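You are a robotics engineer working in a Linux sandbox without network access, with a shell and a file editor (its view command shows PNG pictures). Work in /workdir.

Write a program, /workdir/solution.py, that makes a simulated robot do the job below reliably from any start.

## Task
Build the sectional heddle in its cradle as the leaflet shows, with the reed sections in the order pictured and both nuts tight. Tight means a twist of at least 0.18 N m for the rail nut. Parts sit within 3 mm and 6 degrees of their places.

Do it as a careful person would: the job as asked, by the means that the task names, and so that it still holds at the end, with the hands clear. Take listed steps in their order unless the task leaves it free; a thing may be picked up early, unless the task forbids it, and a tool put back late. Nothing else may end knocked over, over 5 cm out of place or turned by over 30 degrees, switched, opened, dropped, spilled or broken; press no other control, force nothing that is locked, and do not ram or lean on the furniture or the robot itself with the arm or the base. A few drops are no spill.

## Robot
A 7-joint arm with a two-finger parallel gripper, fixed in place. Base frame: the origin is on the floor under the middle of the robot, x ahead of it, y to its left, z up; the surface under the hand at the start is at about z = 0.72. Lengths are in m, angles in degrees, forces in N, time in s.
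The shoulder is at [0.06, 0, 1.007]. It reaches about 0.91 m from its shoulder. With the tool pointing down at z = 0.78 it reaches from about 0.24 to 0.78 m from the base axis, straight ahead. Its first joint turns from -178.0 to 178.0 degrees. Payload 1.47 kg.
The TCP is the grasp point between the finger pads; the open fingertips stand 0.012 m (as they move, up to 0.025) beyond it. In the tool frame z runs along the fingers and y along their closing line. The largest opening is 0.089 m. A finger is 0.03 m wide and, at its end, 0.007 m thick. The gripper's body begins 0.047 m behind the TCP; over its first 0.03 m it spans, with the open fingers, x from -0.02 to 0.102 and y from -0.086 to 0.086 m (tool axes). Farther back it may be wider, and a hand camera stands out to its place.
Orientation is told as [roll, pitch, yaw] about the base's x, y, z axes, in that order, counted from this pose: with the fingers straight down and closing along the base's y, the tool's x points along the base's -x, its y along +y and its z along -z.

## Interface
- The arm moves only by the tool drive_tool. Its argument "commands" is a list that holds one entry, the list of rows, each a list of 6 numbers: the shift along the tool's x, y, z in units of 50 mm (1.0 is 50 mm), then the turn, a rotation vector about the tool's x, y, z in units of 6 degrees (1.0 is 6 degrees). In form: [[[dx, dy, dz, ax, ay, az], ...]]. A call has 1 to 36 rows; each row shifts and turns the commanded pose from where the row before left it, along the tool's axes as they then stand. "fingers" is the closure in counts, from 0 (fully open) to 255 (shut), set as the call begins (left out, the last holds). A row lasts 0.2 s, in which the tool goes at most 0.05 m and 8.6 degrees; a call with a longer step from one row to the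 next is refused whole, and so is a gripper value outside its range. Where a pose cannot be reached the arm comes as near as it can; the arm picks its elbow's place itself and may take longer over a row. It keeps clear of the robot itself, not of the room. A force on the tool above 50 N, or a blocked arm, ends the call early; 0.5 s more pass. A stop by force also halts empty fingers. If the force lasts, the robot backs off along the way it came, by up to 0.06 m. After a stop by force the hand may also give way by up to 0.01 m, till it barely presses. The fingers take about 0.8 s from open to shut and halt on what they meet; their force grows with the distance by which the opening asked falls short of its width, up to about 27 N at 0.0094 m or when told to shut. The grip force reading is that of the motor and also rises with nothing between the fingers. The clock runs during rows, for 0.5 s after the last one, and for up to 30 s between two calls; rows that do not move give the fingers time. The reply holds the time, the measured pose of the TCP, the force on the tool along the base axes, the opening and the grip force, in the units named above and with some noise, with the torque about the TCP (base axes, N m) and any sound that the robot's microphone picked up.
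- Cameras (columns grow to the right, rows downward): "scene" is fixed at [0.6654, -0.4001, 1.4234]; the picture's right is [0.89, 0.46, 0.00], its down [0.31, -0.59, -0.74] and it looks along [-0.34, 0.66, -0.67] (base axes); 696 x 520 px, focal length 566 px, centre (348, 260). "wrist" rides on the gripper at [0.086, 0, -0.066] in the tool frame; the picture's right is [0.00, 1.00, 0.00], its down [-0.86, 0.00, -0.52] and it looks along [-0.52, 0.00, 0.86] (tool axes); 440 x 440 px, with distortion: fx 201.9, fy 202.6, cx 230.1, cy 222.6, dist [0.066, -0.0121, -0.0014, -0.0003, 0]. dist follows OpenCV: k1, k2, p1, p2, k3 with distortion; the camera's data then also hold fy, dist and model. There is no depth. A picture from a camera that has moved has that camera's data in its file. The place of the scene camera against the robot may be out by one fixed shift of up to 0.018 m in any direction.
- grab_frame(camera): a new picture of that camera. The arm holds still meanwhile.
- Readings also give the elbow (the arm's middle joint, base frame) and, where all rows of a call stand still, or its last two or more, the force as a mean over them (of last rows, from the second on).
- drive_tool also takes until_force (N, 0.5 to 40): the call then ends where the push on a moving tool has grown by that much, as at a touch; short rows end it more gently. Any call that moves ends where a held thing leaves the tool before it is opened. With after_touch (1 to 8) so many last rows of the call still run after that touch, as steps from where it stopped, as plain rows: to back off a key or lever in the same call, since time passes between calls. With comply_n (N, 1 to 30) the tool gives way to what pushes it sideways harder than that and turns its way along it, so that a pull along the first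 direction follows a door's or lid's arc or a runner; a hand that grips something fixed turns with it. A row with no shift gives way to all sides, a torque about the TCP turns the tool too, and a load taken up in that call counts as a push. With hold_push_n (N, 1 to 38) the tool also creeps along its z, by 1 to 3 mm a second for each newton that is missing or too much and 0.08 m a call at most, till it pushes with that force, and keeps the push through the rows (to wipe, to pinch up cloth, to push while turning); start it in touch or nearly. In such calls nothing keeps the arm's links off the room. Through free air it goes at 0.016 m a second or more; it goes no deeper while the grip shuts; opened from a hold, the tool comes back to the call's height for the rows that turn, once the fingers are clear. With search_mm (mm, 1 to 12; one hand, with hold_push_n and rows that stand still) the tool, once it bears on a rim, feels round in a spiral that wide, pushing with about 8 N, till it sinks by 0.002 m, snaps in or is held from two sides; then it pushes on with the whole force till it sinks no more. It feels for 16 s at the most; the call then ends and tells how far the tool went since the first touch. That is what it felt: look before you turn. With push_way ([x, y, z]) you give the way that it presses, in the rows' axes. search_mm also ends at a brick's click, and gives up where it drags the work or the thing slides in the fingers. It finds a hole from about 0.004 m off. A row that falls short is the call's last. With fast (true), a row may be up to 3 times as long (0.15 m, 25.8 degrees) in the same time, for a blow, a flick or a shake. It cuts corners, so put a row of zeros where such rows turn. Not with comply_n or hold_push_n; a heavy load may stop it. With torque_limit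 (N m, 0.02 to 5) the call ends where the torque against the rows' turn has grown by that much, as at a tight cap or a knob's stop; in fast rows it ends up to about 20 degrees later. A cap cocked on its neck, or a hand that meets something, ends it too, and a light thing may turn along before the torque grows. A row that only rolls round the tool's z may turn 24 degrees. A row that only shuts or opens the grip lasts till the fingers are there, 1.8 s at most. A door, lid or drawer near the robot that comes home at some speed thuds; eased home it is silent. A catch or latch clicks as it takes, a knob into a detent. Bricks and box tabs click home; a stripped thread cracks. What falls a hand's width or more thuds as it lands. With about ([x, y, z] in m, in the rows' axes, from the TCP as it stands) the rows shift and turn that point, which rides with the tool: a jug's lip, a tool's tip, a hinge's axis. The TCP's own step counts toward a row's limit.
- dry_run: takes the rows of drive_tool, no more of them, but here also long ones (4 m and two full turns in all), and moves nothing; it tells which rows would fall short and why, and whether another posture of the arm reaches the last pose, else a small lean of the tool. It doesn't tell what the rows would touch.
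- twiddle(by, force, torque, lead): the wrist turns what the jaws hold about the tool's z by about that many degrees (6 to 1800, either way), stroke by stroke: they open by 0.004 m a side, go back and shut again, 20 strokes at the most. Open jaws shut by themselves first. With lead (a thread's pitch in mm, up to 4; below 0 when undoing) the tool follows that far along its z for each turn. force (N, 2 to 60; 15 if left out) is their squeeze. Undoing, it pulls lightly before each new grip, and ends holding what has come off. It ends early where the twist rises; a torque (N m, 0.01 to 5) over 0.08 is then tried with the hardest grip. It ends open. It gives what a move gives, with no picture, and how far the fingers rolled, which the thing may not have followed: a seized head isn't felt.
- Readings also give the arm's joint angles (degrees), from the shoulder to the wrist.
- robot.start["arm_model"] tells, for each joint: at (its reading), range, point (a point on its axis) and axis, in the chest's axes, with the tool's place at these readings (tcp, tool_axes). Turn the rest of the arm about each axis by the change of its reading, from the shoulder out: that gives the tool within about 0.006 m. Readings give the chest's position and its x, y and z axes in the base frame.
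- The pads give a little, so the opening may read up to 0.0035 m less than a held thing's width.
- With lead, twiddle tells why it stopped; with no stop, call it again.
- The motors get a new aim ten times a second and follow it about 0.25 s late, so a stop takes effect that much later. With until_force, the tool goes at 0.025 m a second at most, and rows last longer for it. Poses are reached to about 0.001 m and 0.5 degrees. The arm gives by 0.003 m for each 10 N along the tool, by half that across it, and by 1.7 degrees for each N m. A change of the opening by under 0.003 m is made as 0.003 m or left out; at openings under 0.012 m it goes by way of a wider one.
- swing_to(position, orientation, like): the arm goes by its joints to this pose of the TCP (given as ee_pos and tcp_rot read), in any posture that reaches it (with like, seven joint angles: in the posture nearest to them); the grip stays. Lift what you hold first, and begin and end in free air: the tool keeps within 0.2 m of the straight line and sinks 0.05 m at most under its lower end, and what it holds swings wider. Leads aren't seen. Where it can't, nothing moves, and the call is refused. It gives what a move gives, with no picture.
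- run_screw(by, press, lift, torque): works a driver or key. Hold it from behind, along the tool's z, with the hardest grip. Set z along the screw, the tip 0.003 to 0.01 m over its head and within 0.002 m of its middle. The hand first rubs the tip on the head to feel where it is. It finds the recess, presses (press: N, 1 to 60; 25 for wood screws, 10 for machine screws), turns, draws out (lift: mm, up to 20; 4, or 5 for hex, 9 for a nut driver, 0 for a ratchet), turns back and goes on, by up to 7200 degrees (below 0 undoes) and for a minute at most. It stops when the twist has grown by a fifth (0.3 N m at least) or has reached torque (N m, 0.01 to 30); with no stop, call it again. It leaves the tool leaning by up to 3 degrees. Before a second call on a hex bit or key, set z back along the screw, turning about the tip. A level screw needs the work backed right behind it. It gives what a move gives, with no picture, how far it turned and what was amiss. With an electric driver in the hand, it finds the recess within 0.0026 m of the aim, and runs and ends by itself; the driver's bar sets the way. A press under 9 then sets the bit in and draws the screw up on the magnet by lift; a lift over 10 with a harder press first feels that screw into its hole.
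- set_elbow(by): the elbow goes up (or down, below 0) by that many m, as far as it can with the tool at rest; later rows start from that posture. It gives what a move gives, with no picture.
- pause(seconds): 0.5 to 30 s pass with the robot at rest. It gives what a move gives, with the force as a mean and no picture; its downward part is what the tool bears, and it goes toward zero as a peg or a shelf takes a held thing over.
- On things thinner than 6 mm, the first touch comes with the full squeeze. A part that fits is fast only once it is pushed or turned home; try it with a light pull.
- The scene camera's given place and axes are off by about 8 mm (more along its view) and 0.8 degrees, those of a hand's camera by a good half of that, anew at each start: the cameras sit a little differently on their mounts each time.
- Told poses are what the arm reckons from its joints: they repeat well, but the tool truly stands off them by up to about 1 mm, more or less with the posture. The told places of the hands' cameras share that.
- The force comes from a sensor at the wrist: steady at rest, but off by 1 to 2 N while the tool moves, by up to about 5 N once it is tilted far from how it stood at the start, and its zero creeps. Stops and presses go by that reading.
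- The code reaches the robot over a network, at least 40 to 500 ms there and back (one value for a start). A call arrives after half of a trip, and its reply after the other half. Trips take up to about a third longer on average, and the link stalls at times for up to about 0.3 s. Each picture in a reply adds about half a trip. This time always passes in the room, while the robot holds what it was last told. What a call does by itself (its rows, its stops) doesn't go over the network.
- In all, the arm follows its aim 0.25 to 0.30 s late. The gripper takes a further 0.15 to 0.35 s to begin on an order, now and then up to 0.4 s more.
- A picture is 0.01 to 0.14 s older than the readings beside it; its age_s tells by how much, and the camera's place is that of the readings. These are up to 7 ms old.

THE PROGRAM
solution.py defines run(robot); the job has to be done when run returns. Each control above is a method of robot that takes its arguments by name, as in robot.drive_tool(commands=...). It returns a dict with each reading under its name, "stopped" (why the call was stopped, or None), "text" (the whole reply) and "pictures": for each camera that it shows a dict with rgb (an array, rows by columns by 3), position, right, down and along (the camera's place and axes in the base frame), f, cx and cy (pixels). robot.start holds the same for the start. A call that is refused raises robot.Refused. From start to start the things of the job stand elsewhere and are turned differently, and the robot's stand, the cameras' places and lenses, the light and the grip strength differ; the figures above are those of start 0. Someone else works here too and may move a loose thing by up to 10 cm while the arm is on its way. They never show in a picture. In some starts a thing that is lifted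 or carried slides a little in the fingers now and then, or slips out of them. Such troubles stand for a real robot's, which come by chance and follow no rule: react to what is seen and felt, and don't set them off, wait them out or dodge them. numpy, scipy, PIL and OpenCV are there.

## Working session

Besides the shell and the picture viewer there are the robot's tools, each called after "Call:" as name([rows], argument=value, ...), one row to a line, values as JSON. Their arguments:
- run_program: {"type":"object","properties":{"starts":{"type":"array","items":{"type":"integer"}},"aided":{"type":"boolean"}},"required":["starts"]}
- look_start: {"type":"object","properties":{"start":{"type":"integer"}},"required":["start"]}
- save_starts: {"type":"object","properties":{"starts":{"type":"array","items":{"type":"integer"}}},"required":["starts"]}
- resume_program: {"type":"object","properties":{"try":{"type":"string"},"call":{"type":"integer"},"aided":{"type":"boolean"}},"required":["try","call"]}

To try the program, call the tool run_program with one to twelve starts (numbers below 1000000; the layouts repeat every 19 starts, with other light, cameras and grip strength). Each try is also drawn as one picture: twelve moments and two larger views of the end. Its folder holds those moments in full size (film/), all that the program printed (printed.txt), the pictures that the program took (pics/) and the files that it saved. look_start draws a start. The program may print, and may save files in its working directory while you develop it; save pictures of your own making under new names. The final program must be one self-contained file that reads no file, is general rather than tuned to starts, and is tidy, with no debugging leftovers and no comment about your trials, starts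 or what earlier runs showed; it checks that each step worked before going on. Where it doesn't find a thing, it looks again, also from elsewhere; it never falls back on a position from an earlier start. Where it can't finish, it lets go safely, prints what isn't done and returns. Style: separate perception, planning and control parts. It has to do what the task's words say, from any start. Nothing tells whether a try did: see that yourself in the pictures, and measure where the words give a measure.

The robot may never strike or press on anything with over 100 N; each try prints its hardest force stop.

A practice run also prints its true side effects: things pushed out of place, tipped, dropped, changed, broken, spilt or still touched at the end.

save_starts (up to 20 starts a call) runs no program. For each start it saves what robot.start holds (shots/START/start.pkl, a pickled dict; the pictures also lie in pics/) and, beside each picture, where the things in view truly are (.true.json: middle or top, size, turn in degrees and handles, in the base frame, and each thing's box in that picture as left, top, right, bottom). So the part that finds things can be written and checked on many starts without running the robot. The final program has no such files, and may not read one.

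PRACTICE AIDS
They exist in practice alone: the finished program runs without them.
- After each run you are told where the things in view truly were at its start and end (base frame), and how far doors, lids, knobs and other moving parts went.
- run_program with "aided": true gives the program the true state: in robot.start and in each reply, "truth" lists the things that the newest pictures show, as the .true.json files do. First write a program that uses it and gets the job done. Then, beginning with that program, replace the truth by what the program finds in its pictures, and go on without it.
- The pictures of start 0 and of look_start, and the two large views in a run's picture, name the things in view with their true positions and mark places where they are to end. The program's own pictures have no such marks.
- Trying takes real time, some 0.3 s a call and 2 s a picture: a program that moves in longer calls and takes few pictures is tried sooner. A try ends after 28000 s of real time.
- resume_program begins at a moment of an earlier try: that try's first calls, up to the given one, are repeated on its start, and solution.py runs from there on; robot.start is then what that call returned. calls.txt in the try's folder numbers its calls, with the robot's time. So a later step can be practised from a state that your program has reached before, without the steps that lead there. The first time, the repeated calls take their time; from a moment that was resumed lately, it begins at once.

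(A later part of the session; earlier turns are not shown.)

View /workdir/v/v.png

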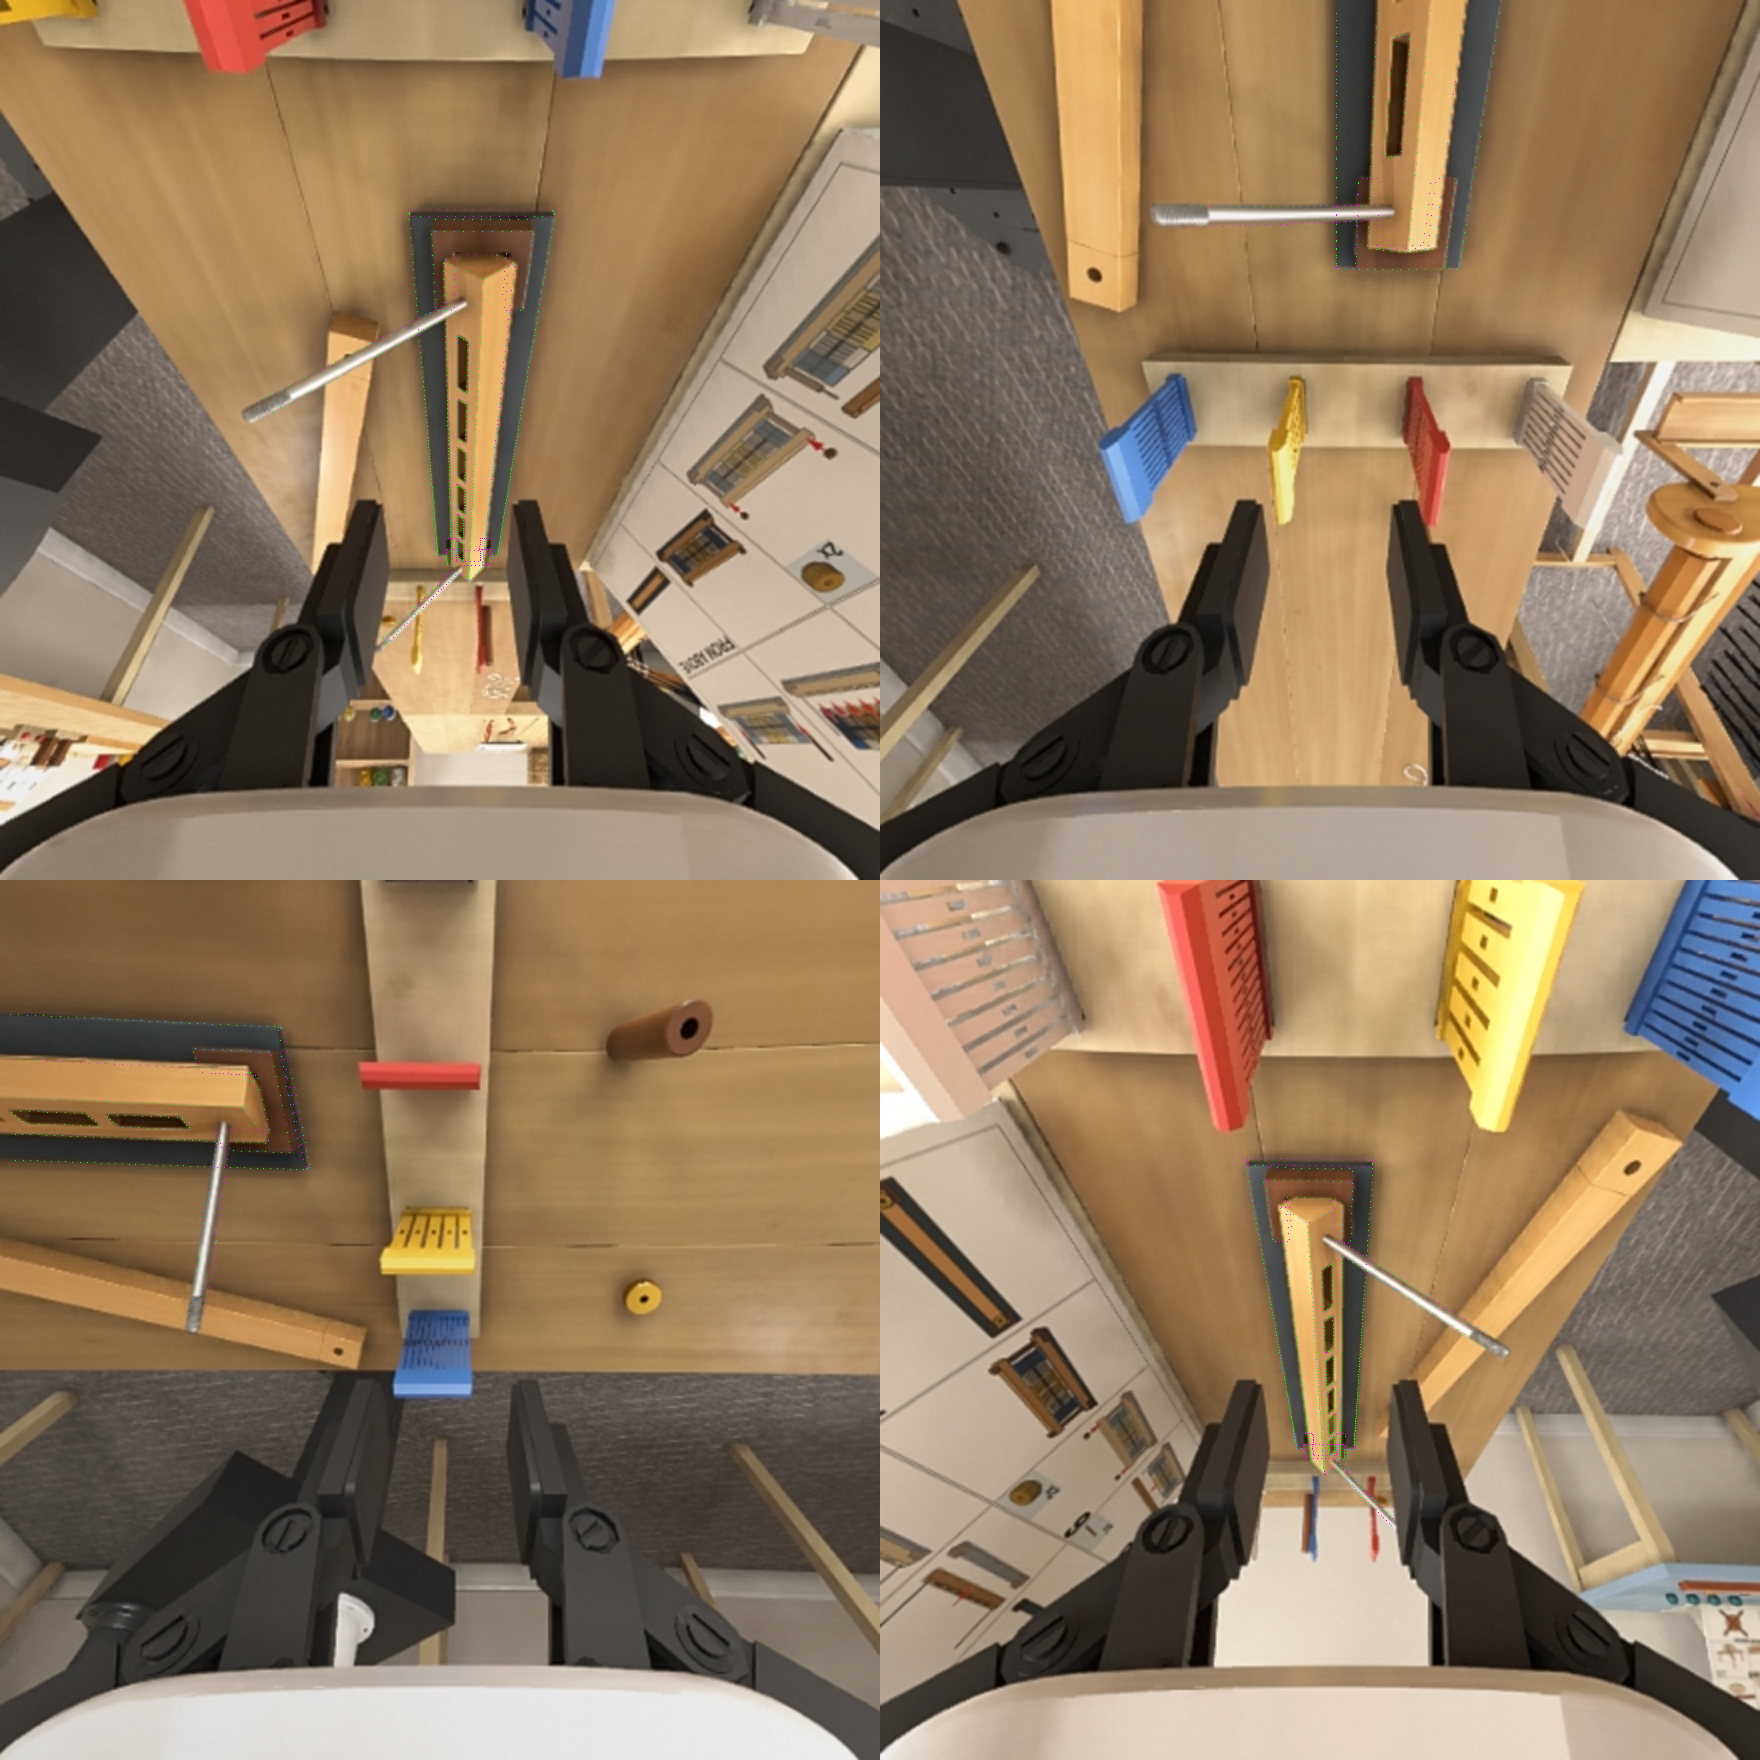

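```bash
cd /workdir && wc -l src/*.py && cat src/a_head.py src/b_models.py
```

```text
   133 src/a_head.py
   281 src/b_models.py
   448 src/c_vision.py
   404 src/d_scene.py
   549 src/e_plan.py
   438 src/f_control.py
   128 src/g_job.py
  2381 total
"""Builds the sectional heddle in its cradle, following the leaflet.

The file has five parts: geometry, part models, perception, planning and control; the job itself
comes last. Lengths are in metres and poses are 4 x 4 matrices in the robot's base frame.
"""
import collections
import contextlib
import functools
import itertools

import cv2
import numpy as np
from scipy import fft, ndimage
from scipy.optimize import least_squares, linear_sum_assignment
from scipy.spatial import ConvexHull, cKDTree
from scipy.spatial.transform import Rotation

MM = 0.001
DEG = np.pi / 180
inv = np.linalg.inv
norm = np.linalg.norm


# ======================================================================================
# Geometry
# ======================================================================================

def frame(axes=None, origin=(0, 0, 0)):
    pose = np.eye(4)
    if axes is not None:
        pose[:3, :3] = axes
    pose[:3, 3] = origin
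    return pose


def shift(x=0.0, y=0.0, z=0.0):
    return frame(origin=(x, y, z))


def turn(axis, angle):
    return frame(Rotation.from_euler(axis, angle).as_matrix())


def twist(vector):
    """The pose for a shift and a rotation vector."""
    return frame(Rotation.from_rotvec(vector[3:]).as_matrix(), vector[:3])


def untwist(pose):
    return np.r_[pose[:3, 3], Rotation.from_matrix(pose[:3, :3]).as_rotvec()]


def moved(pose, points):
    return np.asarray(points) @ pose[:3, :3].T + pose[:3, 3]


def unit(vectors):
    return vectors / np.maximum(norm(vectors, axis=-1, keepdims=True), 1e-12)


def wrap(angle):
    return (angle + np.pi) % (2 * np.pi) - np.pi


def heading(pose):
    return np.arctan2(pose[1, 0], pose[0, 0])


def lean(pose):
    return np.arccos(np.clip(pose[2, 2], -1, 1))


def upright(x, y, z, yaw=0.0):
    return shift(x, y, z) @ turn("z", yaw)


def levelled(pose):
    return upright(*pose[:3, 3], heading(pose))


def distance(a, b):
    return norm(a[:3, 3] - b[:3, 3])


def dome(step):
    """Turns that point the x axis level or upward, spread evenly."""
    return [turn("z", yaw) @ turn("y", -rise) for rise in np.arange(0, np.pi / 2 + 1e-6, step)
            for yaw in np.linspace(0, 2 * np.pi, int(2 * np.pi * np.cos(rise) / step) + 1, False)]


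class Solid:
    """A convex body, given by its corners."""

    def __init__(self, corners):
        self.corners = np.array(corners, float)
        self.planes = np.unique(ConvexHull(self.corners).equations.round(7), axis=0)
        self.middle = self.corners.mean(0)
        self.radius = norm(self.corners - self.middle, axis=1).max()

    def clearance(self, points):
        return (points @ self.planes[:, :3].T + self.planes[:, 3]).max(1)

    def hides(self, points, eye, margin):
        """Which of the points the body, grown by the margin, hides from the eye."""
        start = points @ self.planes[:, :3].T + self.planes[:, 3] - margin
        slope = (eye - points) @ self.planes[:, :3].T
        crossing = -start / np.where(np.abs(slope) < 1e-12, 1e-12, slope)
        enter = np.where(slope < 0, crossing, 0).max(1)
        leave = np.where(slope >= 0, crossing, 1).min(1)
        return np.maximum(enter, 0) < np.minimum(leave, 1)

    def skin(self, spacing=5 * MM):
        """Points along all lines between the corners."""
        lines = [np.linspace(a, b, int(norm(b - a) / spacing) + 2)
                 for a, b in itertools.combinations(self.corners, 2)]
        return np.vstack(lines)

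    def cloud(self, spacing=5 * MM):
        """Points all over the body's surface."""
        ranges = [np.linspace(a, b, int((b - a) / spacing) + 2) for a, b in zip(self.corners.min(0), self.corners.max(0))]
        grid = np.stack(np.meshgrid(*ranges), -1).reshape(-1, 3)
        depth = self.clearance(grid)
        return np.vstack([grid[(depth < 1e-6) & (depth > -spacing)], self.skin(spacing)])


def block(xs, ys, zs):
    return list(itertools.product(xs, ys, zs))


def span(half, middle=0.0):
    return middle - half, middle + half


# ======================================================================================
# Part models (origin under the middle of the part, x along it, z up)
# ======================================================================================

class Shape:
    """The edges that a camera sees of a part, and the solids that it consists of."""

    def __init__(self, spacing, is_round=False):
        self.spacing, self.is_round = spacing, is_round
        self.points, self.tangents = np.zeros((0, 3)), np.zeros((0, 3))
        self.edge_ids, self.telling, self.faint = np.zeros(0, int), np.zeros(0, bool), np.zeros(0, bool)
        self.rods, self.solids = [], []

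    def _add(self, points, tangents, telling, faint=False):
        self.faint = np.r_[self.faint, np.full(len(points), faint)]
        self.edge_ids = np.r_[self.edge_ids, np.full(len(points), len(self.points))]
        self.points = np.vstack([self.points, points])
        self.tangents = np.vstack([self.tangents, np.broadcast_to(tangents, points.shape)])
        self.telling = np.r_[self.telling, np.full(len(points), telling)]

    def line(self, a, b, telling=False, faint=False):
        """A search goes by the telling edges, which are level. Faint ones only show against other things."""
        a, b = np.array(a, float), np.array(b, float)
        count = max(4, int(norm(b - a) / self.spacing))
        inset = min(0.25, 1.5 * MM / norm(b - a))
        self._add(a + np.linspace(inset, 1 - inset, count)[:, None] * (b - a), unit(b - a), telling, faint)

    def outline(self, corners, z, telling=False):
        for a, b in zip(corners, corners[1:] + corners[:1]):
            self.line((*a, z), (*b, z), telling)

    def rectangle(self, xs, ys, z, telling=False):
        self.outline([(xs[0], ys[0]), (xs[1], ys[0]), (xs[1], ys[1]), (xs[0], ys[1])], z, telling)

    def ring(self, x, radius, z, telling=False):
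        angles = np.linspace(0, 2 * np.pi, max(16, int(2 * np.pi * radius / self.spacing)), False)
        cos, sin = np.cos(angles), np.sin(angles)
        self._add(np.c_[x + radius * cos, radius * sin, z + 0 * cos], np.c_[-sin, cos, 0 * cos], telling)

    def box(self, xs, ys, zs, telling=False):
        self.rectangle(xs, ys, zs[0])
        self.rectangle(xs, ys, zs[1], telling)
        for x, y in itertools.product(xs, ys):
            self.line((x, y, zs[0]), (x, y, zs[1]))
        self.solids.append(Solid(block(xs, ys, zs)))

    def rod(self, x, radius, zs):
        self.rods.append((np.array([x, 0, zs[0]]), np.array([x, 0, zs[1]]), radius))
        angles = np.arange(12) * np.pi / 6
        self.solids.append(Solid([(x + radius * np.cos(a), radius * np.sin(a), z) for a in angles for z in zs]))

    def edges_from(self, eye):
        """Points, tangents and edge numbers, with the outlines that the rods have from the eye."""
        shown = ~self.faint
        for point, index in zip(self.points[self.faint], np.flatnonzero(self.faint)):
            behind = point + np.outer([0.3 * MM, 0.1], unit(point - eye))
            shown[index] = not any(solid.hides(behind[:1], behind[1], 0)[0] for solid in self.solids)
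        points, tangents, ids = [self.points[shown]], [self.tangents[shown]], [self.edge_ids[shown]]
        for a, b, radius in self.rods:
            axis = unit(b - a)
            out = eye - a - (eye - a) @ axis * axis
            if norm(out) < 2 * radius:
                continue
            cos = radius / norm(out)
            spine = a + np.linspace(0.08, 0.92, max(3, int(norm(b - a) / self.spacing)))[:, None] * (b - a)
            for side in (-1, 1):
                points.append(spine + radius * (cos * unit(out) + side * np.sqrt(1 - cos ** 2) * np.cross(axis, unit(out))))
                tangents.append(np.broadcast_to(axis, spine.shape))
                ids.append(np.full(len(spine), -len(ids)))
        return np.vstack(points), np.vstack(tangents), np.concatenate(ids)

    def cloud(self):
        return np.vstack([solid.cloud() for solid in self.solids])

    def middle(self):
        return (self.cloud.min(0) + self.cloud.max(0)) / 2

    @property
    def ends(self):
        return np.outer(span(self.points[:, 0].max()), (1, 0, 0))

    def core(self, count):
        """Points a little under the surface, spread over the whole part."""
        points = np.vstack([solid.middle + 0.7 * (solid.cloud() - solid.middle) for solid in self.solids])
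        return points[np.random.default_rng(0).choice(len(points), count)]

    @property
    def flip(self):
        """The turn that swaps the part's top and bottom."""
        return shift(*self.middle) @ turn("x", np.pi) @ shift(*-self.middle)


CRADLE_FLOOR, CRADLE_WALL = 8 * MM, 13 * MM
RAIL_LENGTH, RAIL_WIDTH, STUDDED_HEIGHT, GROOVED_HEIGHT = 340 * MM, 26 * MM, 26 * MM, 22 * MM
STUD_X, STUD_TOP, STUD_RADIUS = 154 * MM, 139 * MM, 2.9 * MM
POCKET_XS = (np.arange(6) - 2.5) * 46 * MM
REED_WIDTH, REED_THICKNESS, REED_HEIGHT, TENON = 44 * MM, 8 * MM, 104 * MM, 15 * MM
POST_RADIUS, POST_HEIGHT, PEG_HEIGHT = 9 * MM, 78 * MM, 24 * MM
NUT_RADIUS, NUT_HEIGHT, NUT_BOSS = 13 * MM, 12 * MM, 3.5 * MM
RACK_HEIGHT, SLOT_FLOOR = 18 * MM, 3 * MM
SLOT_YS = (np.arange(4) - 1.5) * 75 * MM
LEAFLET_LEAN = 30 * DEG


def cradle_shape():
    shape = Shape(4 * MM)
    shape.box(span(182 * MM), span(35 * MM), (0, CRADLE_FLOOR), telling=True)
    zs = CRADLE_FLOOR, CRADLE_FLOOR + CRADLE_WALL
    tip, inner, outer, gap, side = np.array([141, 170.5, 180.6, 13.5, 23.7]) * MM
    for s in (-1, 1):
        corners = [(s * tip, gap), (s * inner, gap), (s * inner, -gap), (s * tip, -gap),
                   (s * tip, -side), (s * outer, -side), (s * outer, side), (s * tip, side)]
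        shape.outline(corners, zs[0])
        shape.outline(corners, zs[1], telling=True)
        shape.solids += [Solid(block((s * inner, s * outer), span(side), zs)),
                         Solid(block((s * tip, s * outer), (gap, side), zs)),
                         Solid(block((s * tip, s * outer), (-gap, -side), zs))]
    return shape


def studded_rail_shape():
    shape, chamfer = Shape(4 * MM), 4 * MM
    shape.box(span(RAIL_LENGTH / 2), span(RAIL_WIDTH / 2), (chamfer, STUDDED_HEIGHT), telling=True)
    shape.solids.append(Solid(block(span(RAIL_LENGTH / 2 - chamfer), span(RAIL_WIDTH / 2 - chamfer), (0, chamfer))))
    for x in span(STUD_X):
        shape.rod(x, STUD_RADIUS, (STUDDED_HEIGHT, STUD_TOP))
    for x in POCKET_XS:
        shape.rectangle(span(18.35 * MM, x), span(4.3 * MM), STUDDED_HEIGHT, telling=True)
    return shape


def grooved_rail_shape():
    shape = Shape(4 * MM)
    shape.box(span(RAIL_LENGTH / 2), span(RAIL_WIDTH / 2), (0, GROOVED_HEIGHT), telling=True)
    for x in span(STUD_X):
        shape.ring(x, 3.4 * MM, GROOVED_HEIGHT, telling=True)
    return shape


def reed_shape():
    shape = Shape(2.5 * MM)
    xs, ys, ridge, tenon = span(REED_WIDTH / 2), span(REED_THICKNESS / 2), span(1.5 * MM), span(18 * MM)
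    bar_top, head, bevel, chamfer = np.array([23, 85, 100, 2]) * MM
    for side, end in itertools.product((0, 1), (-1, 1)):
        shape.line((tenon[side], 4 * MM * end, chamfer), (tenon[side], 4 * MM * end, TENON))
        shape.line((xs[side], 4 * MM * end, TENON), (xs[side], 4 * MM * end, bar_top))
        shape.line((21 * MM * end, ys[side] / 2, bar_top), (21 * MM * end, ys[side] / 2, head))
        shape.line((xs[side], 4 * MM * end, head), (xs[side], 4 * MM * end, bevel))
        shape.line((xs[side], 2.2 * MM * end, head), (xs[side], 4 * MM * end, head))
        shape.line((xs[side], 4 * MM * end, bevel), (xs[side], ridge[1] * end, REED_HEIGHT))
    for side in (0, 1):
        for x, y, z in (tenon, ys, chamfer), (xs, ys, TENON), (xs, ys, bar_top), (xs, ys, bevel), (xs, ridge, REED_HEIGHT):
            shape.line((x[side], y[0], z), (x[side], y[1], z), telling=z >= bevel, faint=True)
        for y, z in (ys, bar_top), (ys, head), (ys, bevel), (ridge, REED_HEIGHT):
            shape.line((xs[0], y[side], z), (xs[1], y[side], z), telling=z >= bevel)
    shape.solids = [Solid(block(tenon, ys, (chamfer, TENON)) + block(span(16.5 * MM), span(2.5 * MM), [0])),
                    Solid(block(xs, ys, (TENON, bar_top))),
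                    Solid(block(span(21 * MM), span(2 * MM), (bar_top, head))),
                    Solid(block(xs, ys, (head, bevel)) + block(xs, ridge, [REED_HEIGHT]))]
    return shape


def round_shape(radius, bottom, top, face, bore):
    shape = Shape(2 * MM, is_round=True)
    shape.rod(0, radius, (bottom, top))
    shape.ring(0, radius, bottom)
    shape.ring(0, face, top, telling=True)
    shape.ring(0, bore, top, telling=True)
    return shape


def nut_shape():
    """The boss underneath is a thin-lipped funnel that leads to the bore."""
    shape, lip = round_shape(12.7 * MM, NUT_BOSS, NUT_HEIGHT, 12.5 * MM, 2.8 * MM), 7.4 * MM
    shape.rods.append((np.zeros(3), np.array([0, 0, NUT_BOSS]), lip))
    shape.solids += [Solid(block(span(0.3 * MM, x), span(0.3 * MM), (0, NUT_BOSS))) for x in span(lip - 1 * MM)]
    shape.ring(0, lip, 0)
    shape.ring(0, 2.8 * MM, NUT_BOSS)
    return shape


def rack_shape():
    shape = Shape(5 * MM)
    shape.box(span(30 * MM), span(132.5 * MM), (0, RACK_HEIGHT), telling=True)
    return shape


def leaflet_shape():
    """The sheet, leaning back toward +y, and the space behind it."""
    shape, xs, top = Shape(5 * MM), span(0.225), 0.28
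    shape.solids.append(Solid(block(xs, [-3 * MM], [0]) + block(xs, [top * np.tan(LEAFLET_LEAN) - 3 * MM], (0, top))))
    return shape


CRADLE, STUDDED_RAIL, GROOVED_RAIL = cradle_shape(), studded_rail_shape(), grooved_rail_shape()
REED, RACK, LEAFLET = reed_shape(), rack_shape(), leaflet_shape()
POST = round_shape(8.6 * MM, 0, POST_HEIGHT, 8.2 * MM, 3.2 * MM)
NUT = nut_shape()
PEG = round_shape(3 * MM, 0, PEG_HEIGHT, 3 * MM, 1 * MM)
RAILS = STUDDED_RAIL, GROOVED_RAIL

FINGER_WIDTH, FULL_OPENING = 30 * MM, 89 * MM
TOOL_DOWN = frame(np.diag([-1.0, 1.0, -1.0]))
CAMERA_ON_TOOL = shift(0.0865, 0, -0.066) @ turn("y", -31.17 * DEG) @ turn("z", 90 * DEG)
HAND_BODY = [
    Solid(block(span(20 * MM), span(50 * MM), [-47 * MM]) + block(span(38 * MM), span(52 * MM), [-150 * MM])),
    Solid(block((-60 * MM, -30 * MM), span(18 * MM), (-122 * MM, -80 * MM))),
    Solid(block((-115 * MM, 115 * MM), span(60 * MM), (-290 * MM, -190 * MM))),
]
HAND_CAMERA = Solid(block((70 * MM, 112 * MM), span(15 * MM), (-100 * MM, -55 * MM)))


def fingertip(gap):
    """How far the fingertips stand beyond the TCP at this opening."""
    return np.sqrt((53 * MM) ** 2 - (gap / 2 - 10 * MM) ** 2) - 27.5 * MM


def finger_solids(gap):
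    tip, half, solids = fingertip(gap), gap / 2, []
    knuckle = 53 * MM + 0.39 * gap
    for s in (-1, 1):
        solids.append(Solid(block(span(FINGER_WIDTH / 2), (s * half, s * (half + 7 * MM)), (tip - 42 * MM, tip))))
        solids.append(Solid(block(span(10 * MM), (s * half, s * (half + 14 * MM)), (tip - 50 * MM, tip - 8 * MM))))
        solids.append(Solid(block(span(15 * MM), (s * half, s * (half + 16 * MM)), [tip - 36 * MM])
                            + block(span(15 * MM), [s * half / 2], [-50 * MM])
                            + block(span(8 * MM), [s * knuckle], (-36 * MM - 0.25 * gap, -75 * MM))))
    return solids


@functools.lru_cache(maxsize=32)
def hand_cloud(*gaps):
    """Points all over the hand, with its fingers at each of these openings."""
    fingers = [solid for gap in gaps for solid in finger_solids(gap)]
    return np.vstack([solid.cloud() for solid in fingers + [HAND_CAMERA]] + [solid.cloud(8 * MM) for solid in HAND_BODY])


class Part:
    """A thing and its pose: in the base frame, or in the tool frame while it is held."""

    def __init__(self, name, shape, pose):
        self.name, self.shape, self.pose = name, shape, pose
        self.held = self.tight = False
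        self.tint = None

    @property
    def standing(self):
        return lean(self.pose) < 4 * DEG

    @property
    def centre(self):
        return moved(self.pose, self.shape.middle)

    def pose_in(self, view):
        return view.tool @ self.pose if self.held else self.pose


class Seat:
    """Where a part belongs: its pose on a base, and over what height the base guides it there."""

    def __init__(self, name, shape, base, on_base, guided=0.0):
        self.name, self.shape, self.base, self.on_base, self.guided = name, shape, base, on_base, guided

    @property
    def pose(self):
        return self.base.pose @ self.on_base

    @property
    def reached(self):
        """How far the hand brings the part: a nut only as far as its thread."""
        return self.pose @ shift(z=self.guided / 2 * (self.shape is NUT))

    def takes(self, part):
        """Whether the part sits here; a nut may still be on its way down the thread."""
        offset = inv(self.pose) @ part.pose
        height = self.guided - 3 * MM if part.shape is NUT else 3 * MM
        return (part.name == self.name and not part.held and norm(offset[:2, 3]) < 3 * MM
                and -3 * MM < offset[2, 3] < height and lean(offset) < 2.5 * DEG)
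```

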